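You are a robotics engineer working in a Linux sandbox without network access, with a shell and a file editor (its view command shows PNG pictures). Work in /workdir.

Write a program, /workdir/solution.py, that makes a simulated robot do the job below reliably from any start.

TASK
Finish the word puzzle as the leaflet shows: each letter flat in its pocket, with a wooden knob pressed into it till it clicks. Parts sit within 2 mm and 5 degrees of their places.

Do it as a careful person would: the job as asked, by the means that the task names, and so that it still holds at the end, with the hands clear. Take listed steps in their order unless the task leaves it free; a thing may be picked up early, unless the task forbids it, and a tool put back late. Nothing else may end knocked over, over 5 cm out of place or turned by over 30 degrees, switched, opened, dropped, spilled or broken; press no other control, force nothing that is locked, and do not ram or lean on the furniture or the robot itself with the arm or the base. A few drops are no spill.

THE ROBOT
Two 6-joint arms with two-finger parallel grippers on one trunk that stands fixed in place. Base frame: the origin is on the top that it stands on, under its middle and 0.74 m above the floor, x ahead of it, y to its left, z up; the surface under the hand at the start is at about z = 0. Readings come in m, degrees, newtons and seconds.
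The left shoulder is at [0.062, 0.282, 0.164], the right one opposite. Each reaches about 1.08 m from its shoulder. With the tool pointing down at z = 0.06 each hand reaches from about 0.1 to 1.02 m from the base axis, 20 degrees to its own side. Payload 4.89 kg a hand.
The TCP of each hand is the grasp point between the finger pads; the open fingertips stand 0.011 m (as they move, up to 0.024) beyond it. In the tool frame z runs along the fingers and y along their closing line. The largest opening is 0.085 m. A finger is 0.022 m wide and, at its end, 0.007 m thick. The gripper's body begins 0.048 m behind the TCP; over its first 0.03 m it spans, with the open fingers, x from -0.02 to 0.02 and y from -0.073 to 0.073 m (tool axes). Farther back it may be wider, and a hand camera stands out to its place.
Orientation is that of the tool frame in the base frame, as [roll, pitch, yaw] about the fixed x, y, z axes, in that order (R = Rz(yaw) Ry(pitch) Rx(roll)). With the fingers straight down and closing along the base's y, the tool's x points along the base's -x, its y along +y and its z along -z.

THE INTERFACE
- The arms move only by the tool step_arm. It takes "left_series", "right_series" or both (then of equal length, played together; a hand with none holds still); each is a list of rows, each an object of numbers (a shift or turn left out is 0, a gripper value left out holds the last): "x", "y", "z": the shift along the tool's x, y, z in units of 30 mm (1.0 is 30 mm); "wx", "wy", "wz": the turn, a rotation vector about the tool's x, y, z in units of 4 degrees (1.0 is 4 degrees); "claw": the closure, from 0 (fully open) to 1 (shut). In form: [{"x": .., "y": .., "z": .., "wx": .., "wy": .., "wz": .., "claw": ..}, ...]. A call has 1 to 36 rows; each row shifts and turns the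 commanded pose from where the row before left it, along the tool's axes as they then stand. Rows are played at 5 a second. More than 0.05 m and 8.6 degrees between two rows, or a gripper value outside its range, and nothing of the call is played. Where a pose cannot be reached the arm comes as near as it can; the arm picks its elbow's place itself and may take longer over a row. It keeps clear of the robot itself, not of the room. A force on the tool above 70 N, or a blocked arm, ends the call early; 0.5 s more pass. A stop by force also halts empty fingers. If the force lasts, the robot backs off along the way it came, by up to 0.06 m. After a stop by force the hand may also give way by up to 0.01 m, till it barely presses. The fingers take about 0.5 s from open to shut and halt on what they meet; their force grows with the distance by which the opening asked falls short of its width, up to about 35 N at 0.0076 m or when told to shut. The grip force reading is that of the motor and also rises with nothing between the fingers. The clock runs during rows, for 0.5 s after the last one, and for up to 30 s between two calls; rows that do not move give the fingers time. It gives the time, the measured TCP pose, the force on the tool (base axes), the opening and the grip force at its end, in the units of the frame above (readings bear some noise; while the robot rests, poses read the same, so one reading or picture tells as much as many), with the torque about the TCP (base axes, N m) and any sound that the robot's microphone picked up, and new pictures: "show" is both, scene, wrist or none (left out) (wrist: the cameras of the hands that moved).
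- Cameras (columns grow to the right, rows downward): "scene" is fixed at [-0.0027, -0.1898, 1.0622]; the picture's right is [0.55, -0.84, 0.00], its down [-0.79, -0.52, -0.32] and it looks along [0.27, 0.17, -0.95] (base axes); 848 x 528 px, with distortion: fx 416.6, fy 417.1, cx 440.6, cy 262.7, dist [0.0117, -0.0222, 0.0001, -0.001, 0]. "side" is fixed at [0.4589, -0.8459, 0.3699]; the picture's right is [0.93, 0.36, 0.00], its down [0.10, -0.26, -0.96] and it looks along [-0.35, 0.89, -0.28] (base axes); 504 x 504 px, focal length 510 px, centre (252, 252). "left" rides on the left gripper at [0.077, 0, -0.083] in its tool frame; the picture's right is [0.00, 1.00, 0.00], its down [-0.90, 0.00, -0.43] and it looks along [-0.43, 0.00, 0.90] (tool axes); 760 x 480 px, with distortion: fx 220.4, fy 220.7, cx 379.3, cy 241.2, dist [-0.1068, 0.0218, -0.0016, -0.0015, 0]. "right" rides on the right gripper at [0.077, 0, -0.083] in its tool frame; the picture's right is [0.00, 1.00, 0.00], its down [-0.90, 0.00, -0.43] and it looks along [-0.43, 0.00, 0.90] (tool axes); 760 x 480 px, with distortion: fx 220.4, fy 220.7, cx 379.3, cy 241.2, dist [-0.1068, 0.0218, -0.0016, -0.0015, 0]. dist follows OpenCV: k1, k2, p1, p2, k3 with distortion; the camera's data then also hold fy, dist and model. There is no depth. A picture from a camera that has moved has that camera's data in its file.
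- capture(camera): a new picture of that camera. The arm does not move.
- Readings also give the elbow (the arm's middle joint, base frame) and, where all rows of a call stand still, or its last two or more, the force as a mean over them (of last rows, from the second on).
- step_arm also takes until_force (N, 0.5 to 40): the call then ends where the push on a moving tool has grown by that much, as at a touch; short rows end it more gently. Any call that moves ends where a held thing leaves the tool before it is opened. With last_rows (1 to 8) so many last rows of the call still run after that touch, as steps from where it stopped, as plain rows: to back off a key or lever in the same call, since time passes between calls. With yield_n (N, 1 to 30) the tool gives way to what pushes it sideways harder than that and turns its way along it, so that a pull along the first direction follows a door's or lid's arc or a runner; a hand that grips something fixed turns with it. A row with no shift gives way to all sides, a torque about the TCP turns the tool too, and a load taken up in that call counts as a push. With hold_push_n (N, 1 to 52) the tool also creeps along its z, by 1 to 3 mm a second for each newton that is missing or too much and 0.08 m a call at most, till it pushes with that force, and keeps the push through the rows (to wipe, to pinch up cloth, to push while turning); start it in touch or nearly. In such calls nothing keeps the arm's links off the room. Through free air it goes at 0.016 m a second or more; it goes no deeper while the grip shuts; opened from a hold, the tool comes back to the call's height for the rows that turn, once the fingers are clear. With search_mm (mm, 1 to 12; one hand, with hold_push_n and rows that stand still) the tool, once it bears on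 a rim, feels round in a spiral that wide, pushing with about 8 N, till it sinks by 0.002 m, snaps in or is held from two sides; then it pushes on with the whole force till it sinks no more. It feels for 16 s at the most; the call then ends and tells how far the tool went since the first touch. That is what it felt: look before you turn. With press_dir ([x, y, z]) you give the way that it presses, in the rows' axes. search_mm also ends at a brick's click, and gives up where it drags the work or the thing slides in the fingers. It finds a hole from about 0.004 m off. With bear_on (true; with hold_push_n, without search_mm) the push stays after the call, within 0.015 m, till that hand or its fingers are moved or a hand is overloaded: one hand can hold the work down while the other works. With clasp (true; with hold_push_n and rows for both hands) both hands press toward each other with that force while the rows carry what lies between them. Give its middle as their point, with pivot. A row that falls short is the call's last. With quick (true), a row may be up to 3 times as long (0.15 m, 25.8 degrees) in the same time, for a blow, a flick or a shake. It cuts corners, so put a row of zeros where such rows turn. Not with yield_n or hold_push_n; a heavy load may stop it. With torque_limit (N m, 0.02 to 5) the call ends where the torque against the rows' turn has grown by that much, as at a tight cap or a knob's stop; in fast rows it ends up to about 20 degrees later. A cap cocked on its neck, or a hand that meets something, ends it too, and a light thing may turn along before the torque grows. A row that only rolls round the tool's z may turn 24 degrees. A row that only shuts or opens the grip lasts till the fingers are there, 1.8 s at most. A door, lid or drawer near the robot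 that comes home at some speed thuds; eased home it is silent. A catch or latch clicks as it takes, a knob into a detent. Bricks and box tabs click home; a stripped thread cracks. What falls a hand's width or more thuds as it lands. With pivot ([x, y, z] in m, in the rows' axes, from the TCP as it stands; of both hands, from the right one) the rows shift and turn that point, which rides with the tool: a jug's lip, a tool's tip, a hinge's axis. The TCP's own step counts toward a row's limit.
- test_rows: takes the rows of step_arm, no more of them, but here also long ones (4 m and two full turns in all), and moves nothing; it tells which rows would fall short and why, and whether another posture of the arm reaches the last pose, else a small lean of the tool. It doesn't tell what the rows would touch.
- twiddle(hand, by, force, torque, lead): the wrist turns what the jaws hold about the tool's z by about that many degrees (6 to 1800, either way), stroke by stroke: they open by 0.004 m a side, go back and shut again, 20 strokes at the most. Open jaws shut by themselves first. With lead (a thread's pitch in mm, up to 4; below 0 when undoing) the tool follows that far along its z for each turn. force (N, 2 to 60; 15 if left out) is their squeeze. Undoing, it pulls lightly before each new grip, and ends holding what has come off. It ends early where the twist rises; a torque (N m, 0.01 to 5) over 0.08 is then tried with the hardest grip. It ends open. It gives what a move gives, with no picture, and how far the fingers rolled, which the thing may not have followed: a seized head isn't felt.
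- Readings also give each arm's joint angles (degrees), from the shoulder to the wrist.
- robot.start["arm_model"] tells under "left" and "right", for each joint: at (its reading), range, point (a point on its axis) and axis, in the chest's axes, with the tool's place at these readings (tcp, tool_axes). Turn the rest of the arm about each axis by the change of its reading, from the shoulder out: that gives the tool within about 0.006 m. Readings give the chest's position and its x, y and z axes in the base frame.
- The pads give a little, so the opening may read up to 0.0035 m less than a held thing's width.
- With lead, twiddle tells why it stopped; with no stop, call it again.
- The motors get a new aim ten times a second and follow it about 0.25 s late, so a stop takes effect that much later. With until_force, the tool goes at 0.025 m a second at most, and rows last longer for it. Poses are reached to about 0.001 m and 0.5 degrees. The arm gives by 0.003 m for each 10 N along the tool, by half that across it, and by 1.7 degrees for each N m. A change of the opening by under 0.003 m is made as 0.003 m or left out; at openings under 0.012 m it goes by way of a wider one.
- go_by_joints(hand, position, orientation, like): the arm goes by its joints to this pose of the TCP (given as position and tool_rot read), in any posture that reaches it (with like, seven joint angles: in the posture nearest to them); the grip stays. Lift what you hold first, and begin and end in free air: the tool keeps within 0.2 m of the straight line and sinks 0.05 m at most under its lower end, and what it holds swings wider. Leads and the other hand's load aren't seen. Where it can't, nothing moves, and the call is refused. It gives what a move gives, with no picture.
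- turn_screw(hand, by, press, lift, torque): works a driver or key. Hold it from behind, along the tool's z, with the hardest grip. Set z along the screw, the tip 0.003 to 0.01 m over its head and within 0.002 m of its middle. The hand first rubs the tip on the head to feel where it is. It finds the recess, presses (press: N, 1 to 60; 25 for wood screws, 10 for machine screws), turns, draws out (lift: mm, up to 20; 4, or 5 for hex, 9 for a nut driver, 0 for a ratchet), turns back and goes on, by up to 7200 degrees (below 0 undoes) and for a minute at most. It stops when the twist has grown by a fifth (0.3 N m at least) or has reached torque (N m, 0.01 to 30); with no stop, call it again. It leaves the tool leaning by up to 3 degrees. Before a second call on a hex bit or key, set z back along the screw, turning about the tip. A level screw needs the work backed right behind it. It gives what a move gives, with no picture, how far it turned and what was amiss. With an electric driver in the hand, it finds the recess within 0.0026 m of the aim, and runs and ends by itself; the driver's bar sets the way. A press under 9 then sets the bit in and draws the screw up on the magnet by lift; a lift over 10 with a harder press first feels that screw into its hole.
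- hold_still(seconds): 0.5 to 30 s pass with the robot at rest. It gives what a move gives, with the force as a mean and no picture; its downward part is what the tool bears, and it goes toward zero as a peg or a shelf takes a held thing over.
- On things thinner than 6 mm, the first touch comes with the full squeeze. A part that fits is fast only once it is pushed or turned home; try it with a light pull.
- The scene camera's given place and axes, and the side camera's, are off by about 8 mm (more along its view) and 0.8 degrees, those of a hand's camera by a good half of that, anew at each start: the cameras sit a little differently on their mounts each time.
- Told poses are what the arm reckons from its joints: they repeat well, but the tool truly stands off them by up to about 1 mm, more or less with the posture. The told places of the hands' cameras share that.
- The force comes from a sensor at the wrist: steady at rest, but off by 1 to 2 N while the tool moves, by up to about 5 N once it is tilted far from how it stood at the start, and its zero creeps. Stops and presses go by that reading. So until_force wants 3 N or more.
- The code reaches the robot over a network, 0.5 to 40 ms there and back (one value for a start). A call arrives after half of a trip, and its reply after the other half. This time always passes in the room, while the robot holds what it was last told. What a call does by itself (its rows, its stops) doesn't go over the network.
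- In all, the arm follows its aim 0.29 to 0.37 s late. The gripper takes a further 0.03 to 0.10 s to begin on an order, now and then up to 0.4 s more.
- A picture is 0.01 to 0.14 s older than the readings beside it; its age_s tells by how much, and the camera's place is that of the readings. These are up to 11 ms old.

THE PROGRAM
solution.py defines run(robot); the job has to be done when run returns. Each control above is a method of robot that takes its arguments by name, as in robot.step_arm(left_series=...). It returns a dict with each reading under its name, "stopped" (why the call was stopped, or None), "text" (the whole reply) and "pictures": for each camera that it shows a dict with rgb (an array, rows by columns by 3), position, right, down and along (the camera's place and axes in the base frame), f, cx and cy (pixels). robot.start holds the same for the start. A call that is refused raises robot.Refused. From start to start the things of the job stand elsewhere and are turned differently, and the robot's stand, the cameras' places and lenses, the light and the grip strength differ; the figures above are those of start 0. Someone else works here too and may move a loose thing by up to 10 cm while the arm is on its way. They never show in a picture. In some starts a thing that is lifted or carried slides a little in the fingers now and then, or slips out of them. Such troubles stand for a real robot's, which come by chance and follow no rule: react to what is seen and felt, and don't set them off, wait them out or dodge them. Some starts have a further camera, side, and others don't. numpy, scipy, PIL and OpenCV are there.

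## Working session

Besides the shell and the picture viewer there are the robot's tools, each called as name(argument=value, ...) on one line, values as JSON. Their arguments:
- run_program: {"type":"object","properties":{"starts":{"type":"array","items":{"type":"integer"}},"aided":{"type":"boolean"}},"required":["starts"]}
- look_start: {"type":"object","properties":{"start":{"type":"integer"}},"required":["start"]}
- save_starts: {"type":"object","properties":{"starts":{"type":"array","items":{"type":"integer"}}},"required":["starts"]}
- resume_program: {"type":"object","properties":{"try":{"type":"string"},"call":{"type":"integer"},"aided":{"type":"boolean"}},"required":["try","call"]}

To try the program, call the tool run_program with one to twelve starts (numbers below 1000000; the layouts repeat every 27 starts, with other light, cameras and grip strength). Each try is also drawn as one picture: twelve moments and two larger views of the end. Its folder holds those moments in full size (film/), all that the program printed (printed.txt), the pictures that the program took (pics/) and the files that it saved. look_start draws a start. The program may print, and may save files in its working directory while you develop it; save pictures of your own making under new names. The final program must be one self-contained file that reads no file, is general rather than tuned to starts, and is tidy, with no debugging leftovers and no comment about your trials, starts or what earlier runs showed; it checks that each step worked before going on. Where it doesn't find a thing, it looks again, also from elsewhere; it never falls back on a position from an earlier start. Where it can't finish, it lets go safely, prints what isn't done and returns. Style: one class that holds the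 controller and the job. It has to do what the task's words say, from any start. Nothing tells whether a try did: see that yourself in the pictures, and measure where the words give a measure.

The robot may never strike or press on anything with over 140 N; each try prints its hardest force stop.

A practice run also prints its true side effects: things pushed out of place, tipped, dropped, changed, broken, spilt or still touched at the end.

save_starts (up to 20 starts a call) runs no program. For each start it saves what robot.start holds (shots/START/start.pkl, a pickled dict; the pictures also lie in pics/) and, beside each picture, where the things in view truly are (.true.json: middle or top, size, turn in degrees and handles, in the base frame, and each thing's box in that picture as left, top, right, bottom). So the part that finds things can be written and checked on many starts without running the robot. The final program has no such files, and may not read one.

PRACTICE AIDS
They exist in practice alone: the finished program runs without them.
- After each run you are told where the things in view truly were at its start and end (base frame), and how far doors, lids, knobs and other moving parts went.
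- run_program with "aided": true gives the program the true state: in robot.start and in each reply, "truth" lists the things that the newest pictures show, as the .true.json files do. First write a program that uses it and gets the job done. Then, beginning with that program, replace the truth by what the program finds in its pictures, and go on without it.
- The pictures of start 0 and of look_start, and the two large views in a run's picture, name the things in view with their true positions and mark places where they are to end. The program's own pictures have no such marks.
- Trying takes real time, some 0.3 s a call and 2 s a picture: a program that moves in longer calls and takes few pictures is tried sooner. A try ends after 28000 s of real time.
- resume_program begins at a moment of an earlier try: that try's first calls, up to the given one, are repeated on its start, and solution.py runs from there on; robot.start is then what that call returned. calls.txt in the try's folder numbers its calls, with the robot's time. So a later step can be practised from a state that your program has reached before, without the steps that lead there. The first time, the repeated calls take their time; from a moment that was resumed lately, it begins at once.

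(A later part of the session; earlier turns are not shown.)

```bash
cd /workdir && sed -n 420,850p solution.py
```

```text
def solids_of(thing):
    return knob_solids(thing.pose) if thing.name == "knob" else [flat_solid(thing.name, thing.pose)]


def points_of(name):
    """Points over a thing's surface, in its own axes."""
    if name == "knob":
        return KNOB_POINTS
    return (SHAPES[name].points[::2, None] + [0 * UP, SHAPES[name].top * UP]).reshape(-1, 3)


def middle(thing):
    return carried(thing.pose, points_of(thing.name)).mean(0)


def face_down(thing):
    return thing.name in WORD and thing.pose[2, 2] < 0


def side_of(thing):
    return FACE_DOWN if face_down(thing) else FACE_UP


def hole_of(letter):
    return carried(letter.pose @ side_of(letter), HOLE[letter.name][None])[0]


def stands_in(knob, letter):
    peg = carried(knob.pose, vec([PEG_TIP], 0, 0))[0]
    return dip_of(knob.pose) > 55 and length((peg - hole_of(letter))[:2]) < 9 * MM and not face_down(letter)


def rested(pose, solids):
    """A lying knob, let down on what is under it."""
    poses = frame(place(pose) * [1, 1, 0], yaw(pose), np.arange(-38, 45, 3))
    points = carried(poses, KNOB_POINTS)
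    lift = (ground(points, solids, 1.2 * MM) - points[..., 2]).max(1)
    best = np.argmin(lift + 6 * MM * poses[:, 2, 0])
    return shifted(poses[best], lift[best] * UP)


def contour(shape, pose, eye):
    """Points on a thing's contour as seen from an eye, and the outward normals square to the lines of sight.

    The walls of a lifted thing may be as bright as its top, so the edges over those in view are left out.
    """
    eye = carried(inverse(pose), eye[None])[0]
    if shape.loops is None:
        points, along = knob_contour(eye)
    else:
        facing = dot(np.cross(shape.along, UP), eye - shape.points) > 0
        points = shape.points + (shape.top * (eye[2] > 0) - shape.wall * facing)[:, None] * UP
        along = shape.along * np.sign(eye[2])
        if shape.lifted:
            points, along = points[~facing], along[~facing]
    return carried(pose, points), unit(np.cross(along, eye - points)) @ pose[:3, :3].T


def knob_contour(eye):
    """Points and tangents round the hulls of head, neck and peg, without those that another of them covers."""
    sight = frame(eye, azimuth_of(eye), -np.degrees(np.arcsin(unit(eye)[2])))

    def flattened(points):
        local = (points - eye) @ sight[:3, :3]
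        return (local[:, 1:] * length(eye) / MM / -local[:, :1]).astype(np.float32)

    corners = [rings[cv2.convexHull(flattened(rings), returnPoints=False)[:, 0]] for rings in KNOB_RINGS]
    points, along = [], []
    for hull in corners:
        loop = np.r_[hull, hull[:1]]
        run = np.r_[0, np.cumsum(length(np.diff(flattened(loop), axis=0)))]
        marks = vec(*(np.interp(np.arange(0, run[-1], 1.2), run, column) for column in loop.T))
        free = np.ones(len(marks), bool)
        for other in (flattened(other) for other in corners if other is not hull):
            edges, offsets = np.roll(other, -1, 0) - other, flattened(marks)[:, None] - other
            free &= (dot(offsets[..., ::-1] * [1, -1], unit(edges)) < -0.3).any(1)
        points.append(marks[free])
        along.append(unit(np.roll(marks, -1, 0) - np.roll(marks, 1, 0))[free])
    return np.concatenate(points), np.concatenate(along)


# ---------------------------------------------------------------- pictures

# Log ratios red/green and green/blue against the table top; then where the likeness ramps up and down, as shares
# of that colour: from grey toward it, beyond it, and aside from it.
COLOURS = {"P": ((1.05, -0.08), (0.3, 0.65), (2.0, 3.0), (0.25, 0.45)),
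           "L": ((0.17, 1.1), (0.4, 0.7), (2.0, 3.0), (0.15, 0.3)),
           "A": ((-0.58, 0.63), (0.25, 0.65), (2.0, 3.0), (0.3, 0.55)),
           "Y": ((-0.37, -0.65), (0.25, 0.65), (2.0, 3.0), (0.3, 0.55)),
           "wood": ((0.14, 0.21), (0.25, 0.62), (1.7, 2.2), (0.28, 0.52)),
           "brown": ((0.28, 0.2), (0.3, 0.7), (1.6, 2.0), (0.25, 0.45))}
BALL = unit(np.delete(grid([-1, 0, 1], [-1, 0, 1], [-1, 0, 1]), 13, 0))


def ramp(value, start, end):
    return np.clip((value - start) / (end - start), 0, 1)


def make_view(picture, camera):
    """A picture with its camera's data, and a mask of where it is open to the table."""
    red, green, blue = cv2.split(cv2.GaussianBlur(np.log(picture["rgb"].astype(np.float32) + 4), (0, 0), 0.7))
    return Record(told=from_axes(np.array(picture["position"]), unit(picture["right"]), unit(picture["along"])),
                  focal=np.array([picture["f"], picture.get("fy", picture["f"])]), camera=camera, layers={},
                  centre=np.array([picture["cx"], picture["cy"]]), distortion=picture.get("dist", np.zeros(5)),
                  tint=np.dstack([red - green, green - blue]), light=(red + green + blue) / 3,
                  open=np.pad(np.ones_like(red)[2:-2, 2:-2], 2), backdrop=np.full_like(red, 99))


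def cover(view, pieces):
    """A view without what convex pieces, each given by its corners, hide in it."""
    mask, eye = np.ones_like(view.open), eye_pose(view)
    for piece in pieces:
        ahead = piece[unit(piece - place(eye)) @ eye[:3, 2] > 0.3]
        if len(ahead) > 2:
            cv2.fillConvexPoly(mask, cv2.convexHull(project(view, ahead).astype(np.int32)), 0)
    return altered(view, open=view.open * cv2.erode(mask, np.ones((5, 5))))


def with_backdrop(view, board, flats):
    """A view that knows by how many pixels each of its pixels lies outside the bare wood of the board."""
    def outlines(name, pose, level):
        return [np.int32(8 * project(view, carried(pose, loop + level * SHAPES[name].top * UP))) for loop in SHAPES[name].loops]

    wood = cv2.fillPoly(np.zeros(view.open.shape, np.uint8), outlines("board", board, 1.0), 1, shift=3)
    for flat, level in itertools.product(flats, (0.5, 0.75, 1.0)):
        cv2.fillPoly(wood, outlines(flat.name, flat.pose, level), 0, shift=3)
    return altered(view, backdrop=np.clip(signed_distance(wood), -99, 99))


def capsule_pieces(body, some):
    balls = np.linspace(body.a[some], body.b[some], 5, axis=1)[:, :, None] + body.radius[some, None, None, None] * BALL
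    balls[..., 2] = np.maximum(balls[..., 2], 2 * HEAD_RADIUS)
    return list(np.concatenate([balls[:, :-1], balls[:, 1:]], 2).reshape(-1, 2 * len(BALL), 3))


def solid_pieces(body):
    corners = grid([0, 1], [0, 1], [-1, 2])
    return [carried(body.pose, (cell + corners * 2 / 3) * (body.half + body.rounding))
            for cell in grid([-1, -1 / 3, 1 / 3], [-1, -1 / 3, 1 / 3], [-1 / 3])]


def eye_pose(view):
    """Where the camera of a view stood: its told pose, corrected by its calibration."""
    return view.told @ view.camera.correction


def project(view, points):
    """Pixel (column, row) of base-frame points; far outside the picture for those behind the camera."""
    pose = eye_pose(view)
    local = (points - place(pose)) @ pose[:3, :3]
    x, y = np.moveaxis(local[..., :2] / np.maximum(local[..., 2:], 1e-4), -1, 0)
    k1, k2, p1, p2, k3 = view.distortion
    rr = np.minimum(x * x + y * y, 100.0)
    gain = 1 + rr * (k1 + rr * (k2 + rr * k3))
    bent = vec(x * gain + 2 * p1 * x * y + p2 * (rr + 2 * x * x), y * gain + p1 * (rr + 2 * y * y) + 2 * p2 * x * y)
    return np.clip(bent * view.focal + view.centre, -1e4, 1e4).astype(np.float32)


def plane(centre, half, step):
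    """A level grid (nx, ny, 3) about a point."""
    x, y = (np.arange(-round(size / step), round(size / step) + 1) * step for size in np.broadcast_to(half, 2))
    return centre + vec(x[:, None], y, 0)


def table_tint(views, points):
    """The commonest tint over points of the table: the white balance of a camera."""
    seen = [(view, project(view, points)) for view in views]
    tints = np.concatenate([sample(view.tint, pixels)[sample(view.open, pixels) > 0.9] for view, pixels in seen])
    tint = np.median(tints, 0)
    for radius in (0.15, 0.1, 0.06):
        tint = np.median(tints[length(tints - tint) < radius], 0)
    return tint


def layers(view, colour):
    """How like a colour each pixel is, and an image that is higher on things of that colour than round them.

    Of a letter only the bright top face counts, without its walls and its hole.
    """
    if colour not in view.layers:
        (a, b), toward, beyond, aside = COLOURS[colour]
        share, off = cv2.split(cv2.transform(view.tint - view.camera.white.astype(np.float32),
                                             np.array([[a, b], [b, -a]]) / (a * a + b * b)))
        off = np.abs(cv2.GaussianBlur(off, (0, 0), 1.2))
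        field = like = ramp(share, *toward) * (1 - ramp(share, *beyond)) * (1 - ramp(off, *aside))
        shade = cv2.dilate(view.light - 3 * (like < 0.8), np.ones((9, 9) if colour in WORD else (21, 21))) - view.light
        if colour in WORD:
            field = like = like * ramp(shade, 0.9, 0.3)
        if colour == "wood":
            like = like * ramp(shade, 1.3, 0.8)
            field = ramp(share, *toward) * (1 - ramp(off, 0.8, 1.5)) + view.light
        view.layers[colour] = like, field - view.light * (colour == "brown")
    return view.layers[colour]


# ---------------------------------------------------------------- finding and fitting things

SOFT_SLOPE = {"wood": 30.0}


def evidence(views, measure, points):
    """The mean over views of measure(view, pixels) on a level grid, the nearer and steeper views counting more."""
    total, weights = 0.0, 1e-6
    for view in views:
        pixels, sight = project(view, points), place(eye_pose(view)) - points
        weight = (sample(view.open, pixels) * (sight[..., 2] / dot(sight, sight)) ** 3)[..., None]
        total, weights = total + weight * measure(view, pixels), weights + weight
    return np.float32(total / weights)


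def saturated_slope(values, step, soft):
    slope = np.dstack(np.gradient(cv2.GaussianBlur(values, (0, 0), 0.6), step))
    return slope / (length(slope)[..., None] + soft)


def peaks(scores, spacing, least, count):
    """Indices of the highest cells of a grid that top all those within a spacing."""
    window = np.ones((2 * int(spacing) + 1,) * 2)
    cells = np.argwhere((scores >= cv2.dilate(scores, window)) & (scores > least))
    return sorted(map(tuple, cells), key=lambda cell: -scores[cell])[:count]


def edges(view, shape, pose, reach):
    """For the contour points that a view shows: how far out the nearest edge lies, and how clear it is.

    The edges of the board's wood are not taken for a knob's, and against that wood a knob may be lighter or darker.
    """
    eye = place(eye_pose(view))
    points, normals = contour(shape, pose, eye)
    pixel = length(points - eye) / view.focal[0]
    spacing = np.maximum(reach, 1.5 * pixel)[:, None] / 8
    steps = np.arange(-10, 11)
    across = points[:, None] + (spacing * steps)[..., None] * normals[:, None]
    pixels = project(view, across)
    profile = sample(layers(view, shape.colour)[1], pixels, cv2.INTER_CUBIC)
    slope = (profile[:, :-4] + profile[:, 1:-3] - profile[:, 3:-1] - profile[:, 4:]) / (6 * spacing)
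    usable = np.ones(slope.shape, bool)
    if shape.loops is None:
        gap = sample(view.backdrop, pixels)
        inward, gap = (gap[:, :-4] - gap[:, 4:]) * pixel[:, None] > 1.2 * spacing, gap[:, 2:-2]
        usable = (np.abs(gap) > 3.3) | inward
        slope = cv2.GaussianBlur(slope * usable, (1, 5), 1.2)
        slope = np.where(gap < -3.3, np.abs(slope), slope * usable)
    slope, steps = np.maximum(slope, 0), steps[2:-2]
    clear = slope ** 2 / (slope ** 2 + SOFT_SLOPE.get(shape.colour, 60.0) ** 2)
    peak = (clear * (1 - 0.3 * (steps / 8) ** 2)).argmax(1)
    near = slope ** 3 * (np.abs(steps - steps[peak, None]) <= np.maximum(1.3 * pixel[:, None] / spacing, 1))
    offset = dot(near, steps) / (near.sum(1) + 1e-9) * spacing[:, 0]
    shown = (sample(view.open, pixels[:, 7:14]).min(1) > 0.9) & usable[:, 8]
    return Record(points=points[shown], normals=normals[shown], pixel=pixel[shown], offset=offset[shown],
                  clear=clear[np.arange(len(peak)), peak][shown], support=clear[shown, 6:11].max(1), share=shown.mean())


def lever(pose, points, normals):
    """How a twist in a pose's axes moves points along their normals."""
    return np.c_[normals @ pose[:3, :3], np.cross(points - place(pose), normals) @ pose[:3, :3] * np.radians(1)]


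FLAT = np.array([0.03, 0.03, 1e-6, 1e-3, 1e-3, 20.0])
LOOSE = np.array([0.01, 0.01, 0.01, 1e-3, 20.0, 30.0])
RESTING = np.array([0.01, 0.01, 0.3 * MM, 1e-3, 1.0, 30.0])
ASKEW = np.array([0.01, 0.01, 0.01, 10.0, 10.0, 10.0])
NEAR_FLAT = np.array([2 * MM, 2 * MM, 1e-6, 1e-3, 1e-3, 2.0])
NEAR_LYING = np.array([0.7 * MM, 0.7 * MM, 0.05 * MM, 1e-3, 0.2, 3.0])
STANDING = np.array([2 * MM, MM, MM, 1e-3, 2.0, 2.0])
BOARD_PLAY = np.array([0.2 * MM, 0.2 * MM, 1e-6, 1e-3, 1e-3, 0.1])
HELD_LETTER = np.array([MM, MM, 0.1 * MM, 0.5, 0.5, 2.0])
HELD_KNOB = np.array([0.3 * MM, 0.3 * MM, 0.1 * MM, 1e-3, 0.5, 1.0])
MOUNTING = np.array([0.005, 0.005, 0.005, 0.6, 0.6, 0.6])


def fit(views, shape, pose, freedom, reaches=(4, 3, 2, 1.5, 1.5), calibrate=False):
    """A pose moved onto the edges in the views, each of its six ways about as far as its freedom allows.

    With calibrate, the correction of the views' camera is fitted along with it.
    """
    camera, start = views[0].camera, pose
    spread = np.r_[freedom, MOUNTING if calibrate else np.full(6, 1e-9)]
    for reach in reaches:
        moved = np.r_[to_twist(inverse(start) @ pose), to_twist(camera.correction) * calibrate] / spread
        rows, offsets, weights, scales = [], [], [], []
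        for view in views:
            seen = edges(view, shape, pose, reach * MM)
            rows.append(np.c_[lever(pose, seen.points, seen.normals), -lever(eye_pose(view), seen.points, seen.normals)])
            offsets.append(seen.offset)
            weights.append(seen.clear ** 2 / seen.pixel ** 2 * 2)
            scales.append(np.maximum(seen.pixel * 0.7, reach * MM / 4))
        rows, offsets, weights, scales = (np.concatenate(a) for a in (rows, offsets, weights, scales))
        rows, change = rows * spread, np.zeros(12)
        for _ in range(4):
            trust = weights / (1 + ((offsets - rows @ change) / (scales * 2)) ** 2) ** 2
            change = np.linalg.solve((rows.T * trust) @ rows + np.eye(12), (rows.T * trust) @ offsets - moved)
        pose = pose @ from_twist(change[:6] * spread[:6])
        if calibrate:
            camera.correction = camera.correction @ from_twist(change[6:] * spread[6:])
    return pose


def agreement(views, shape, pose):
    """From 0 to 1, how well the views bear a pose out, the nearer ones counting more."""
    score, total = 0.0, 1e-9
    for view in views:
        seen = edges(view, shape, pose, 1.5 * MM)
        if seen.share > (0.08 if shape.lifted else 0.18):
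            inside = project(view, seen.points - seen.normals * 2.2 * MM)
            weight = seen.share / seen.pixel.mean() ** 3
            score += weight * (seen.support * sample(layers(view, shape.colour)[0], inside)).mean()
            total += weight
    return score / total


def find_flat(views, shape, centre, half, step, turn_step=10, side=FACE_UP):
    """The likeliest (agreement, pose) of a flat thing that lies within a half size of a point, with that side up."""
    def measure(view, pixels):
        like, field = (sample(layer, pixels) for layer in layers(view, shape.colour))
        return np.dstack([saturated_slope(field, step, 60.0), like])

    points, angles = plane(centre + shape.top * UP, half, step), np.arange(0, 360, turn_step)
    slope_x, slope_y, like = cv2.split(evidence(views, measure, points))
    loops = [carried(side, loop) for loop in shape.loops]
    rim = sum(length(loop - np.roll(loop, 1, 0)).sum() for loop in loops)
    image = (like - 1) / stencil(loops, 0, step).sum()
    image -= (np.gradient(slope_x, axis=0) + np.gradient(slope_y, axis=1)) * step / rim
    scores = np.array([cv2.filter2D(image, -1, stencil(loops, angle, step), borderType=cv2.BORDER_REPLICATE) for angle in angles])
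    poses = [fit(views, shape, frame(points[i, j] - shape.top * UP, angles[scores[:, i, j].argmax()]) @ side, FLAT)
             for i, j in peaks(scores.max(0), 6 * MM / step, -0.4, 3)]
    return best([(0.0, frame(centre))] + [(agreement(views, shape, pose), pose) for pose in poses])


def hand_pieces(opening):
    """Convex pieces, in the tool's axes, that cover what a hand's camera sees of that hand."""
    def bar(*ends):
        return np.linspace(*(grid([-x, x], [y0, y1], [z]) for x, y0, y1, z in ends), 8).reshape(-1, 3)

    half, tip = opening / 2, fingertip(opening)
    pad = bar((PAD_HALF_WIDTH, half, half + 0.008, tip), (PAD_HALF_WIDTH, half, half + 0.009, tip - 0.038))
    inner_link = bar((0.0125, half, half + 0.012, tip - 0.041), (0.02, 0.005, 0.026, -0.085))
    outer_link = bar((0.007, half + 0.01, half + 0.032, tip - 0.044), (0.007, 0.015, 0.072, -0.068 - 0.4 * half))
    body = bar((0.018, -0.027, 0.027, -0.053), (0.038, -0.04, 0.04, -0.08))
    return [body] + [piece * [1, side, 1] for piece in (pad, inner_link, outer_link) for side in (-1, 1)]


def best(rated_poses):
    return max(rated_poses, key=lambda pair: pair[0])


def fit_mounting(views, rough):
    """The board's pose, fitted together with the correction of the views' camera; None, and no correction, if that fails."""
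    shape, camera = SHAPES["board"], views[0].camera
    searched = (find_flat([view], shape, place(rough), 0.17, 2.5 * MM, 3)[1] for view in views[::-1])
    for guess in itertools.chain([rough], searched):
        for pose in (guess, guess @ frame(0 * UP, 180)):
            for count in range(1, len(views) + 1):
                pose = fit(views[:count], shape, pose, FLAT, (12, 8, 5, 3, 2), calibrate=True)
            pose = fit(views, shape, pose, FLAT, (2, 1.5, 1.5), calibrate=True)
            if agreement(views, shape, pose) > 0.8:
                return pose
            camera.correction = np.eye(4)
    return None


def afloat(points, solids):
    """From 0 to 1, how far a thing with these points is from resting on the table or on flat things."""
    sunk = (ground(points, solids, 2 * MM) - points[:, 2]).max()
    return ramp(max(solid_gap(points, solids + [TABLE]).min(), sunk), 2 * MM, 7 * MM)


def find_part(views, thing, board, solids):
    """(agreement, pose) of a flat part near where it was: on the table or the board, in its pocket, propped up or face down."""
    shape, floor, side = SHAPES[thing.name], middle(thing) * [1, 1, 0], side_of(thing)
    sides = (FACE_UP, FACE_DOWN) if thing.name in LOPSIDED else (side,)
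    by_board = thing.name in WORD and outline_gap(SHAPES["base"], carried(inverse(board), floor[None]))[0] < 0.05

    def rated(pose, doubt=0.0):
        return agreement(views, shape, pose) - doubt - afloat(carried(pose, points_of(thing.name)), solids), pose

    found = [rated(fit(views, shape, frame(place(thing.pose) * [1, 1, 0], yaw(thing.pose @ side)) @ side, FLAT))]
    if by_board:
        found.append(rated(fit(views, shape, board @ POCKET[thing.name] @ side, NEAR_FLAT)))
    if best(found)[0] < 0.8:
        found += [rated(find_flat(views, shape, floor + level * UP, 0.13, 2.5 * MM, side=side)[1], 0.03)
                  for level in (0.0, BOARD_TOP)[:1 + by_board] for side in sides]
    if thing.name in WORD:
        found += [rated(fit(views, shape, pose, ASKEW, (6, 5, 4, 3, 2, 1.5)), 0.06) for _, pose in found]
    return best(found)


def knob_spots(views, solids, centre, half, step):
    """(strength, point) of the wood-coloured spots with edges that the board does not account for, best first."""
    def measure(view, pixels):
        like, field = (sample(layer, pixels) for layer in layers(view, "wood"))
        blur = np.maximum(step * view.focal[0] / length(points - place(eye_pose(view))), 1)
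        apart = np.abs(sample(view.backdrop, pixels)) > 2.5 * blur
        edged = ramp(length(saturated_slope(field, step, 30.0)), 0.25, 0.75) * cv2.GaussianBlur(like, (0, 0), 1.0)
        return np.dstack([edged * apart, apart])

    points = plane(centre * [1, 1, 0], half, step)
    points[..., 2] = cv2.GaussianBlur(ground(points, solids, -2 * MM), (0, 0), 4 * MM / step) + 7 * MM
    edged, apart = cv2.split(cv2.GaussianBlur(evidence(views, measure, points), (0, 0), 5.5 * MM / step))
    strength = edged / (apart + 0.2)
    return [(strength[cell], points[cell]) for cell in peaks(strength, 9 * MM / step, 0.22, 10)]


def fit_knob(views, solids, spot):
    """(agreement, pose) of a knob at a spot: lying on what is under it, or else propped up or standing."""
    shape = SHAPES["knob"]

    def rated(pose, doubt=0.0):
        return agreement(views, shape, pose) - doubt - 0.5 * afloat(carried(pose, KNOB_POINTS), solids), pose

    def lying(pose, reaches):
        return fit(views, shape, rested(pose, solids), RESTING, reaches)

    def slid(pose):
        return [rated(lying(lying(pose @ frame(vec(slide * MM, 0, 0)), (2, 2)), (1.5, 1.5))) for slide in (-6, -3, 0, 3, 6)]

    guesses = [lying(frame(spot - 7 * MM * heading(angle), angle), (6, 4, 3)) for angle in range(0, 360, 30)]
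    guesses.sort(key=lambda pose: -rated(pose)[0])
    found = [result for pose in guesses[:3] for result in slid(pose)]
    if 0.45 < best(found)[0] < 0.95:
        found += [result for turn in (168, 180, 192)
                  for result in slid(best(found)[1] @ frame(vec(7 * MM, 0, 0), turn) @ frame(vec(-7 * MM, 0, 0)))]
    found += [rated(fit(views, shape, pose, LOOSE), 0.06) for pose in guesses[:3]]
    floor = spot * [1, 1, 0] + ground(spot[None], solids) * UP
    found += [rated(fit(views, shape, frame(floor + height * UP, 0, dip), LOOSE), 0.1)
              for height, dip in ((5 * MM, -90), (19 * MM, 90))]
    return best(found)


def same_knob(pose, other):
```

```bash
cd /workdir && sed -n 850,1265p solution.py
```

```text
def same_knob(pose, other):
    return solid_gap(carried(pose, vec([0, 7, 14], 0, 0) * MM), knob_solids(other)).min() < 0


def fit_standing_knob(views, letter):
    """(agreement, pose) of a knob that stands in a letter's hole, straight or cocked."""
    leans = [(0, 0, PEG_ROOT), (0, 0, PEG_TIP - 2 * MM), *grid(np.arange(0, 360, 60), [10, 20], [PEG_TIP - 2 * MM])]
    guesses = [frame(hole_of(letter), azimuth, 90 - lean) @ frame(vec(-height, 0, 0)) for azimuth, lean, height in leans]
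    poses = [fit(views, SHAPES["knob"], pose, STANDING, (3, 2, 1.5, 1.5)) for pose in guesses]
    return best([(agreement(views, SHAPES["knob"], pose), pose) for pose in poses])


def find_knobs(views, solids, centre, half):
    """Poses of the knobs within a half size of a point."""
    found = [fit_knob(views, solids, spot) for _, spot in knob_spots(views, solids, centre, half, 1.2 * MM)[:5]]
    poses = []
    for score, pose in sorted(found, key=lambda pair: -pair[0]):
        doubt = 0.25 * ramp(length((place(pose) - centre)[:2]), 0.045, 0.08)
        if score - doubt > 0.62 and not any(same_knob(pose, other) for other in poses):
            poses.append(pose)
    return poses


def find_tall(views, bands, centre, angles, count):
    """(score, pose) of tall things, known by level bands (height, outlines) in which all views show the same edges."""
    step, scores = 4 * MM, 0.0
    for height, loops in bands:
        points = plane(centre + height * UP, (0.55, 0.8), step)
        pixels = [project(view, points) for view in views]
        shown = np.array([sample(view.open, at) for view, at in zip(views, pixels)])
        slopes = shown[..., None] * [saturated_slope(sample(view.light, at), step, 6.0) for view, at in zip(views, pixels)]
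        shared = (dot(slopes.sum(0), slopes.sum(0)) - dot(slopes, slopes).sum(0)) / (shown.sum(0) ** 2 - shown.sum(0) + 2)
        stencils = [stencil(loops, angle, step) for angle in angles]
        scores = scores + np.array([cv2.filter2D(np.float32(shared), -1, band / band.sum() / len(bands),
                                                 borderType=cv2.BORDER_CONSTANT) for band in stencils])
    return [(scores[:, i, j].max(), frame(points[i, j] * [1, 1, 0], angles[scores[:, i, j].argmax()]))
            for i, j in peaks(scores.max(0), 0.2 / step, 0.0, count)]


def rectangle(half_x, half_y, x=0.0):
    return vec(x + half_x * np.array([1, -1, -1, 1]), half_y * np.array([1, 1, -1, -1]), 0)


def find_furniture(views, board):
    """Solids round the leaflet, which leans back behind the board, and the supply boxes to either side."""
    centre, slope = place(board) + [0.1, 0, 0], np.tan(np.radians(LEAFLET_SLOPE))
    bands = [(z, [rectangle(2.5 * MM, LEAFLET_HALF[1], z / slope)]) for z in np.arange(0.015, 0.25, 0.02)]
    solids = [solid(foot @ frame(0 * UP, 0, -LEAFLET_SLOPE) @ frame(LEAFLET_HALF * [1, 0, -1]), LEAFLET_HALF + [0, 0.015, 0],
                    5 * MM) for _, foot in find_tall(views, bands, centre, np.arange(-36, 37, 2), 1)]
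    for half in BOX_HALVES:
        rim = [rectangle(*half[:2] + 3 * MM), rectangle(*half[:2] - 3 * MM)]
        solids += [solid(shifted(foot, half[2] * UP), half, 8 * MM)
                   for score, foot in find_tall(views, [(2 * half[2], rim)], centre, np.arange(0, 180, 3), 6)
                   if score > 0.12 and abs(place(foot)[1] - centre[1]) > 0.38]
    return solids


# ---------------------------------------------------------------- grips and plans

# Where the fingers take a letter: x and y of the middle between them, their closing direction, the width, a cost,
# and how far within the pads' edges the contact has to lie, which is most where a round end could be squeezed out.
LETTER_GRIPS = {"P": [(14.9, 7.9, 0, 45.3, 0, 3.4), (11.5, 7.9, 90, 49.25, 1, 3.4), (12.7, 7.9, 90, 49.25, 2, 3.4),
                      (1, 0, 90, 65, 2, 4.4), (0, -24.75, 0, 15.5, 4, 3.4)],
                "L": [(0, -3, 0, 15.5, 0, 2.5), (0, 10, 0, 15.5, 2, 2.5), (21, -24.75, 90, 15.5, 3, 2.5), (1, 0, 90, 65, 3, 4.4)],
                "A": [(3.14, -17.29, -22.84, 53.9, 0, 4.4), (-3.14, -17.29, 22.84, 53.9, 0, 4.4), (0, -24.75, 0, 57.2, 3, 4.4),
                      (10.4, 0, 112.84, 69.2, 2, 4.4), (-10.4, 0, 67.16, 69.2, 2, 4.4)],
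                "Y": [(0, -17, 0, 15.5, 0, 2.5), (0, 24.75, 0, 51.2, 3, 4.4), (8.9, 0, 70.2, 68.1, 2, 4.4),
                      (-8.9, 0, -70.2, 68.1, 2, 4.4)]}
# A lying knob is taken by head, neck or end to end: x, the closing direction against its axis, the width, a cost.
KNOB_GRIPS = [(0, 90, 15, 0), (0, 70, 15, 2), (0, 110, 15, 2), (0, 50, 15, 4), (0, 130, 15, 4), (12, 90, 12, 2),
              (9, 0, 28.3, 3), (9, 12, 28.3, 5), (9, -12, 28.3, 5)]


def pinches(pose, contact, closing, width, cost, leans, acrosses, depths, least):
    """Grips on a thing at a pose, the pads' lowest corner going so deep below a point of contact given in its axes.

    The contact lies across from the pads' middle, and at least so far within their edges.
    """
    side, lean, across, depth, spare = grid([-90, 90], leans, np.array(acrosses) * MM, np.array(depths) * MM,
                                            np.array([12, 7, 4]) * MM).T
    point = carried(pose, contact[None] * MM)[0]
    depth = np.minimum(depth, point[2] - MM)
    back = (depth - (PAD_HALF_WIDTH + np.sign(lean) * across) * np.sin(np.radians(np.abs(lean)))) / np.cos(np.radians(lean))
    hold = np.minimum(back, PAD_HALF_WIDTH - np.abs(across))
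    tools = tool_frame(point, closing + side, lean) @ frame(vec(-across, 0, back - fingertip(width * MM)))
    cost = cost + np.abs(lean) / 25 + 4 * ramp(hold, 5 * MM, 0) + np.abs(across) / 0.01 + 2 * ramp(spare, 0.012, 0.004)
    grips = Record(tool=tools, held=inverse(tools) @ pose, width=width * MM + 0 * spare, opening=width * MM + spare, cost=cost)
    return chosen(grips, hold >= least * MM)


def chosen(grips, which):
    return Record(**{key: values[which] for key, values in vars(grips).items()})


def joined(sets):
    return Record(**{key: np.concatenate([vars(grips)[key] for grips in sets]) for key in vars(sets[0])})


def grips_on(thing, for_setting=False):
    """All the ways to take a thing; for setting it, those that show a letter's top, turn it over, or leave a peg free."""
    pose = thing.pose
    if thing.name in WORD:
        leans, depths, level = [0, 15, -15, 30, -30, 42, -42], [8, 4.5, 3], 1.5 if face_down(thing) else 9.5
        if for_setting:
            leans, depths = ([-42, 42, 50, 58], [8]) if face_down(thing) else ([0, 15, -15, 30], [4.5, 3])
        sunk = abs(carried(pose, points_of(thing.name))[:, 2].min() - POCKET_FLOOR) < 2 * MM
        return joined([pinches(pose, vec(x, y, level), azimuth_of(pose[:3, :3] @ heading(closing)), width, cost, leans,
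                               [0, 4.5, -4.5, 7.5, -7.5], depths, 2.5 if sunk else least)
                       for x, y, closing, width, cost, least in LETTER_GRIPS[thing.name]])
    if for_setting:
        grips = pinches(pose, vec(0, 0, 0), yaw(pose) + 90, 15, 0, [38, 45, 52, 58], [-6.4], [6.4], 3.0)
        grips.cost += np.abs(np.degrees(np.arccos(grips.held[:, 2, 0])) - 31) / 5
        return chosen(grips, grips.held[:, 2, 0] > 0.5)
    options = ([0, 20, -20, 40, -40, 52, -52], [0, 4, -4, 7.5, -7.5], [6, 4, 2.5, 1.5, 0.8], 0.7)
    if abs(dip_of(pose)) > 65:
        turns = [pose @ from_twist(vec(0, 0, 0, angle, 0, 0)) for angle in range(0, 360, 30)]
        x, width = (0, 15) if dip_of(pose) > 0 else (12, 12)
        grips = joined([pinches(turn, vec(x, 0, 0), azimuth_of(turn[:3, 1]), width, 0, *options) for turn in turns])
    else:
        grips = joined([pinches(pose, vec(x, 0, 0), yaw(pose) + closing, width, cost, *options)
                        for x, closing, width, cost in KNOB_GRIPS if closing == 90 or abs(dip_of(pose)) < 30])
    head = place(grips.held)
    off_pads = length(np.maximum(vec(np.abs(head[:, 0]) - PAD_HALF_WIDTH, head[:, 2] - fingertip(grips.width)), 0))
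    from_above = (frame(0 * UP, 0, LYING_DIP) @ inverse(grips.held))[:, 2, 2] < -0.55
    return chosen(grips, from_above & ((grips.width > 13 * MM) | (off_pads > 5.5 * MM)))


def tightness(spare):
    return 5 * ramp(spare, 3 * MM, 0)


def free_grips(hand, thing, others, for_setting=False):
    """The grips that a hand can come down to and close, past the other things, cheapest first."""
    grips = grips_on(thing, for_setting)
    grips = chosen(grips, room(hand, grips.tool, grips.width, others, [0.0]) > 0)
    spare = room(hand, grips.tool, grips.opening, others + solids_of(thing))
    grips.cost = grips.cost + tightness(spare) + 1e3 * (spare <= 0)
    return chosen(grips, np.argsort(grips.cost)[:min((spare > 0).sum(), 300)])


def delivery(hand, grips, goals, goal_costs, others):
    """The cheapest (grip, number of a goal) by which a hand can set a thing down at one of these poses, or None."""
    tools = (goals @ inverse(grips.held)[:, None]).reshape(-1, 4, 4)
    grip, goal = np.divmod(np.arange(len(tools)), len(goals))
    start, end = joints_for(hand, grips.tool)[grip], joints_for(hand, tools)
    straight_wrist = ramp(np.abs(start[:, 4] - 90), 50, 70) + ramp(np.abs(end[:, 4] - 90), 50, 70)
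    cost = grips.cost[grip] + goal_costs[goal] + np.abs(end - start) @ JOINT_COST + 8 * straight_wrist
    cost[tools[:, 2, 2] > -0.25] = np.nan
    order = np.argsort(cost)[:np.isfinite(cost).sum()]
    for first in range(0, min(len(order), 6000), 300):
        batch = order[first:first + 300]
        spare = room(hand, shifted(tools[batch], 6 * MM * UP), grips.opening[grip[batch]], others, [0.0, HOVER - 6 * MM])
        if (spare > 0).any():
            cheapest = batch[np.argmin(cost[batch] + tightness(spare) + 1e3 * (spare <= 0))]
            return chosen(grips, grip[cheapest]), goal[cheapest]
    return None


def backed_off(tools):
    """Level shifts that take leaning tools out from under what they reach beneath."""
    return tools[..., :3, 2] * [-0.07, -0.07, 0]


def best_nudge(hand, tools, strokes, gain, depth, others):
    """Of strokes with the shut fingertips, which first feel so much deeper, the free one that gains most; or None."""
    for share in np.linspace(0, 1, 7):
        along = shifted(tools, share * strokes)
        gain = gain * (room(hand, along, 0.0, others, [0.0, 6 * MM]) > 0)
        gain = gain * (room(hand, shifted(along, backed_off(tools)), 0.0, others, [0.02, HOVER]) > 0)
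    index = np.argmax(gain)
    return Record(tool=tools[index], stroke=strokes[index], depth=depth) if gain[index] > 0 else None


def roll(hand, knob, others):
    """A nudge by which the fingertips, set on a knob's head, roll it toward open table."""
    azimuth, turn, ahead = grid(np.arange(0, 360, 15), [0, 180], np.array([-5.5, -2, 2, 6]) * MM).T
    way, axis, head = heading(azimuth), heading(yaw(knob.pose)), place(knob.pose)
    tools = tool_frame(head + HEAD_RADIUS * UP - ahead[:, None] * way, azimuth + turn) @ frame(-fingertip(0.0) * UP)
    rolled = 0.01 * (way - 0.8 * dot(way, axis)[:, None] * axis)
    gain = solid_gap(head + rolled, others) - solid_gap(head, others) + 0.1 * ahead
    return best_nudge(hand, tools, 2 * (ahead[:, None] + 0.01) * way, gain, 3 * MM, others)


def shove(hand, knob, others):
    """A nudge by which a corner of the leaning fingertips pushes a knob, peg first, along what it lies against."""
    turn, side, facing, lean, overlap = grid(np.arange(-90, 91, 5), [90, -90], [1, -1], [15, 21, 27, 33], [MM, 2.5 * MM]).T
    azimuth, head = yaw(knob.pose) + turn, place(knob.pose)
    way, rise = heading(azimuth), 2 * PAD_HALF_WIDTH * np.sin(np.radians(lean))
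    corner = vec(head[0], head[1], rise + 0.8 * MM) + overlap[:, None] * heading(azimuth + side) - 0.018 * way
    tools = tool_frame(corner, azimuth + side * facing, lean * facing) @ frame(-vec(facing * PAD_HALF_WIDTH, 0, fingertip(0.0)))
    gaps = solid_gap(head + np.linspace(0, 0.07, 8)[:, None, None] * way, others) - solid_gap(head, others)
    gain = (gaps[-1] - 2 * rise + overlap + 0.02) * (gaps.min(0) > -MM) * (gaps[-1] > 0.01)
    return best_nudge(hand, tools, 0.06 * way, gain, 0.0, others)


def spare_places(thing, others, dip, turns=(0,)):
    """Poses, with their costs, in which a thing touches bare table, tilted by a dip toward one of its sides."""
    spots = grid(np.arange(0.14, 0.5, 0.03), np.arange(-0.3, 0.31, 0.03), [0])
    rims = spots[:, None] + (0.02 if thing.name == "knob" else 0.04) * heading(np.arange(0, 360, 30)) + 5 * MM * UP
    gaps, way = solid_gap(rims, others).min(1), length(spots - middle(thing))
    costs = way / 0.15 + 6 * ramp(gaps, 0.05, 0.015) + 5 * ramp(spots[:, 0], 0.22, 0.1) + 5 * (way < 0.04)
    number, angle, turn = grid([i for i in np.argsort(costs) if gaps[i] > 0.015][:12], np.arange(0, 360, 30), turns).T
    number, points = number.astype(int), points_of(thing.name)
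    poses = frame(spots[number], angle, dip) @ frame(0 * UP, turn) @ frame(-points.mean(0))
    return shifted(poses, -carried(poses, points)[..., 2:].min(1) * UP), costs[number]


# ---------------------------------------------------------------- the job

TOUCH = 5.0
PRESS_FORCES = (8, 14, 19, 24, 28, 35, 42, 50)
# Where a peg feels for its hole, in turn; x is the hand camera's line of sight, along which it tells least.
PECKS = np.array(sorted(grid(range(-3, 4), range(-2, 3)) @ [[1.6, 0, 0], [0.8, 1.4, 0]] * MM,
                        key=lambda offset: length(offset * [0.7, 1, 0]))[:21])
SQUEEZE = 0.012
MOST_STEPS = 150
MOST_SETBACKS = 16
SEAT = np.array([2.5 * MM, 2.5 * MM, 2 * MM, 2.5, 2.5, 4.0])
SURVEY = [(0.2, -0.17, 0.41, 12), (0.2, 0.08, 0.41, 12), (0.2, 0.31, 0.41, 12),
          (0.3, 0.31, 0.44, -30), (0.33, 0.08, 0.46, -30), (0.3, -0.17, 0.44, -30)]
BOARD_VIEWS = [(180, 0.06, 0.16, 0), (180, -0.06, 0.16, 0), (90, -0.03, 0.2, 0), (0, 0.0, 0.19, 20), (-60, 0.03, 0.2, 0)]


class WordPuzzle:
    """The controller and the job."""

    def __init__(self, robot):
        self.robot = robot
        self.mishaps = (RuntimeError, ValueError, robot.Refused)
        self.readings = dict(robot.start)
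        self.hand = "right"
        self.aim = {hand: self.tool(hand) for hand in MIRROR}
        self.opening = dict.fromkeys(MIRROR, FULL_OPENING)
        self.cameras = {hand: Record(correction=np.eye(4), white=None, board=None) for hand in MIRROR}
        self.held = None
        self.load = np.empty((0, 3))
        self.furniture = []
        self.flats = {}
        self.knobs = []
        self.fixed = {}
        self.clicked = set()
        self.focus = np.zeros(3)
        self.troubles = []
        self.tried_grips = []
        self.failed_grips = []
        self.setbacks = 0
        self.random = np.random.default_rng(0)

    # ------------------------------------------------------------ readings and plain moves

    def tool(self, hand=None):
        hand = hand or self.hand
        axes = Rotation.from_euler("xyz", self.readings[f"{hand}_tool_rot"], degrees=True).as_matrix()
        return from_axes(np.array(self.readings[f"{hand}_position"]), axes[:, 0], axes[:, 2])

    def joints(self, hand=None):
        return np.delete(self.readings[f"{hand or self.hand}_joint angles"], 2)

    def width(self):
        return self.readings[f"{self.hand}_opening"]

    def send(self, rows, **options):
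        reply = self.robot.step_arm(**{f"{self.hand}_series": rows}, **options)
        self.readings.update(reply)
        if "snap" in str(reply.get("heard")):
            self.clicked.update(self.to_do[:1])
        return reply

    def rows_along(self, path, stride=0.045):
        rows, pose = [], self.aim[self.hand]
        for goal in path:
            twist = to_twist(inverse(pose) @ goal)
            count = int(max(length(twist[:3]) / stride, length(twist[3:]) / 8.2)) + 1
            shift, turn = twist[:3] / count, twist[3:] / count
            for _ in range(count):
                rows.append(dict(zip(("x", "y", "z", "wx", "wy", "wz"), np.r_[shift / 0.03, turn / 4].tolist())))
                shift = Rotation.from_rotvec(-turn, degrees=True).apply(shift)
            pose = goal
        return rows

    def play(self, path, stride=0.045, **options):
        """Runs the tool through poses; tells whether it came to the last one."""
        rows = self.rows_along(path, stride) + [{}, {}]
        rows[0]["claw"] = 1 - self.opening[self.hand] / FULL_OPENING
        stopped = any(self.send(rows[i:i + 36], **options)["stopped"] for i in range(0, len(rows), 36))
        error = to_twist(inverse(path[-1]) @ self.tool())
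        astray = length(error[:3]) / (1.5 * MM) + length(error[3:]) / 2.0
        self.aim[self.hand] = self.tool() if stopped or astray > 1 else path[-1]
        return not stopped and astray < 5

    def settle(self, goal):
        """Takes out what a move left over."""
        for _ in range(3):
            error = to_twist(inverse(goal) @ self.tool())
            if length(error[:3]) < 0.4 * MM and length(error[3:]) < 0.3:
                return
            self.aim[self.hand] = self.tool()
            self.play([goal])

    def set_opening(self, opening):
        self.opening[self.hand] = opening
        self.send([{"claw": 1 - opening / FULL_OPENING}])

    # ------------------------------------------------------------ keeping clear

    def travel_clearance(self, q):
        """Room to spare in postures for moving about, which keeps above all the small things."""
        opening, solids = max(self.opening[self.hand], self.width()), (self.furniture or [UNSURVEYED]) + [TRAVEL_FLOOR]
        load = solid_gap(carried(arm_chain(self.hand, q).tool, self.load), solids).min(1, initial=1.0) - 2 * MM
        return np.minimum(clearance(self.hand, q, opening, solids, self.joints(OTHER[self.hand])), load)

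    def route(self, goal):
        """Tool poses of a free way to a posture: as low as it can be, else round about."""
        ends = np.array([self.joints(), goal])
        least = min(self.travel_clearance(ends).min(), 0) - MM
        tools = arm_chain(self.hand, ends).tool
        raised = [joints_for(self.hand, shifted(tools, np.maximum(level - place(tools)[:, 2:], 0) * UP))
                  for level in (0.0, 0.09, 0.13, 0.2, 0.3)]
        raised = [np.where(np.isnan(pair), ends, pair) for pair in raised]
        spread = np.array([25.0, 20.0, 25.0, 25.0, 15.0, 50.0])
        detours = (np.insert(pair, 1, pair.mean(0) + self.random.normal(size=6) * spread * (0.3 + i / 200), 0)
                   for i, pair in zip(range(300), itertools.cycle(raised)))
        for way in itertools.chain((even_way(self.hand, pair) for pair in raised), detours):
            way = np.vstack([ends[0], np.clip(way, JOINT_LOW, JOINT_HIGH), ends[1]])
            q = np.concatenate(np.linspace(way[:-1], way[1:], 40, axis=1))
            tools = arm_chain(self.hand, q).tool
            turns = Rotation.from_matrix(tools[:, :3, :3])
            rows = np.cumsum(np.r_[0, np.maximum(length(np.diff(place(tools), axis=0)) / 0.042,
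                                                 np.degrees((turns[:-1].inv() * turns[1:]).magnitude()) / 7.8)])
            marks = np.linspace(0, rows[-1], 2 * int(rows[-1]) + 3)
            q = vec(*(np.interp(marks, rows, column) for column in q.T))
            if self.travel_clearance(q).min() >= least:
                return arm_chain(self.hand, q[2::2]).tool
        return None

    def travel(self, goal):
        """Moves through free air to a posture; tells whether it got there."""
        path = self.route(goal)
        return path is not None and self.play(path)

    def rise(self, level=HOVER):
        """Straight up, till the fingers and what they hold are above the small things."""
        for _ in range(3):
            lift = level - carried(self.tool(), np.r_[finger_points(self.width()), self.load])[:, 2].min()
            if lift < 3 * MM:
                return
            self.play([shifted(self.aim[self.hand], lift * UP)], stride=0.02)

    def lower(self, goal):
        """Gently down to a pose or to a touch that is felt twice; gives how far above that pose the tool has stopped."""
        last, force = np.inf, TOUCH
        while True:
            arrived = self.play([goal], stride=0.005, until_force=force)
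            short = place(self.tool())[2] - place(goal)[2]
            if arrived or last - short < MM:
                return short
            last, force = short, TOUCH if short < 0.014 else 2 * TOUCH

    def park(self):
        if np.abs(self.joints() - PARKED).max() > 5:
            drawn_in = np.r_[min(self.joints()[0], 0.0), DRAWN_IN[1:]]
            if not (self.travel(drawn_in) and self.travel(PARKED)):
                raise RuntimeError(f"the {self.hand} arm cannot get out of the way")

    def take_turn(self, hand):
        """One arm works while the other is parked behind its shoulder."""
        if hand != self.hand:
            self.park()
            self.hand = hand
            if np.abs(self.joints() - PARKED).max() <= 5:
                self.travel(DRAWN_IN)

    def go_to_any(self, tools, cost):
        """Travels to the cheapest of these tool poses that the arm can get to; gives its number, or None."""
        q = joints_for(self.hand, tools)
        cost = cost + np.abs(q - self.joints()) @ JOINT_COST
        order = np.argsort(cost)[:np.isfinite(cost).sum()]
        batches = (order[start:start + 100] for start in range(0, len(order), 100))
        free = (index for batch in batches for index in batch[self.travel_clearance(q[batch]) > MM])
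        return next((index for index in itertools.islice(free, 0, 40, 8) if self.travel(q[index])), None)

    # ------------------------------------------------------------ looking

    def picture(self):
        """A picture without what the hand itself hides."""
        view = make_view(self.robot.capture(camera=self.hand)["pictures"][self.hand], self.camera)
        return cover(view, [carried(self.tool(), piece) for piece in hand_pieces(self.width())])

    def table_view(self, view):
        """A picture just taken, without the robot, the furniture and the knobs that are done."""
        pieces = capsule_pieces(STAND, np.s_[:]) + [piece for body in self.furniture for piece in solid_pieces(body)]
        for hand in MIRROR:
            pieces += capsule_pieces(arm_capsules(hand, self.joints(hand), FULL_OPENING), np.s_[:5])
        return cover(view, pieces + [carried(knob.pose, 1.15 * KNOB_POINTS) for knob in self.fixed.values()])

    def look_at(self, target, height, azimuths=np.arange(0, 360, 15), leans=(0, -20, 20, 40), apart_from=()):
        """A picture of a point from about that high above it, taken away from earlier views; None if none can be."""
        ring, bearing, lift, azimuth, lean = grid([0.03, 0.07, 0.13, 0.2], np.arange(0, 360, 45), [0, 0.035, 0.09],
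                                                  azimuths, leans).T
        eyes = target + ring[:, None] * heading(bearing) + (height + lift)[:, None] * UP
        tools = tool_frame(eyes, azimuth, lean) @ frame(-CAMERA)
        sight = (unit(target - eyes)[:, None] @ tools[:, :3, :3])[:, 0]
        above_fingers = np.degrees(np.arctan2(sight[:, 0], sight[:, 2]))
        usable = (np.abs(above_fingers + 5) < 22) & (np.abs(sight[:, 1]) < 0.55)
        cost = (ring + lift) / 0.03 + np.abs(lean) / 40 + 3 * ramp(above_fingers, 0, 17)
        for body in (STAND, arm_capsules(OTHER[self.hand], self.joints(OTHER[self.hand]), FULL_OPENING)):
            cost += 20 * ramp((segment_gap(eyes[:, None], target, body.a, body.b) - body.radius).min(1), 0.03, 0.0)
        for view in apart_from:
            usable &= length(eyes - place(view.told)) > 0.05
        self.opening[self.hand] = FULL_OPENING
        return None if self.go_to_any(tools[usable], cost[usable]) is None else self.table_view(self.picture())

    def close_views(self, target, count=3, height=0.135):
        views = []
        for _ in range(count):
            views += filter(None, [self.look_at(target + self.random.normal(size=3) * 4 * MM, height, apart_from=views)])
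```

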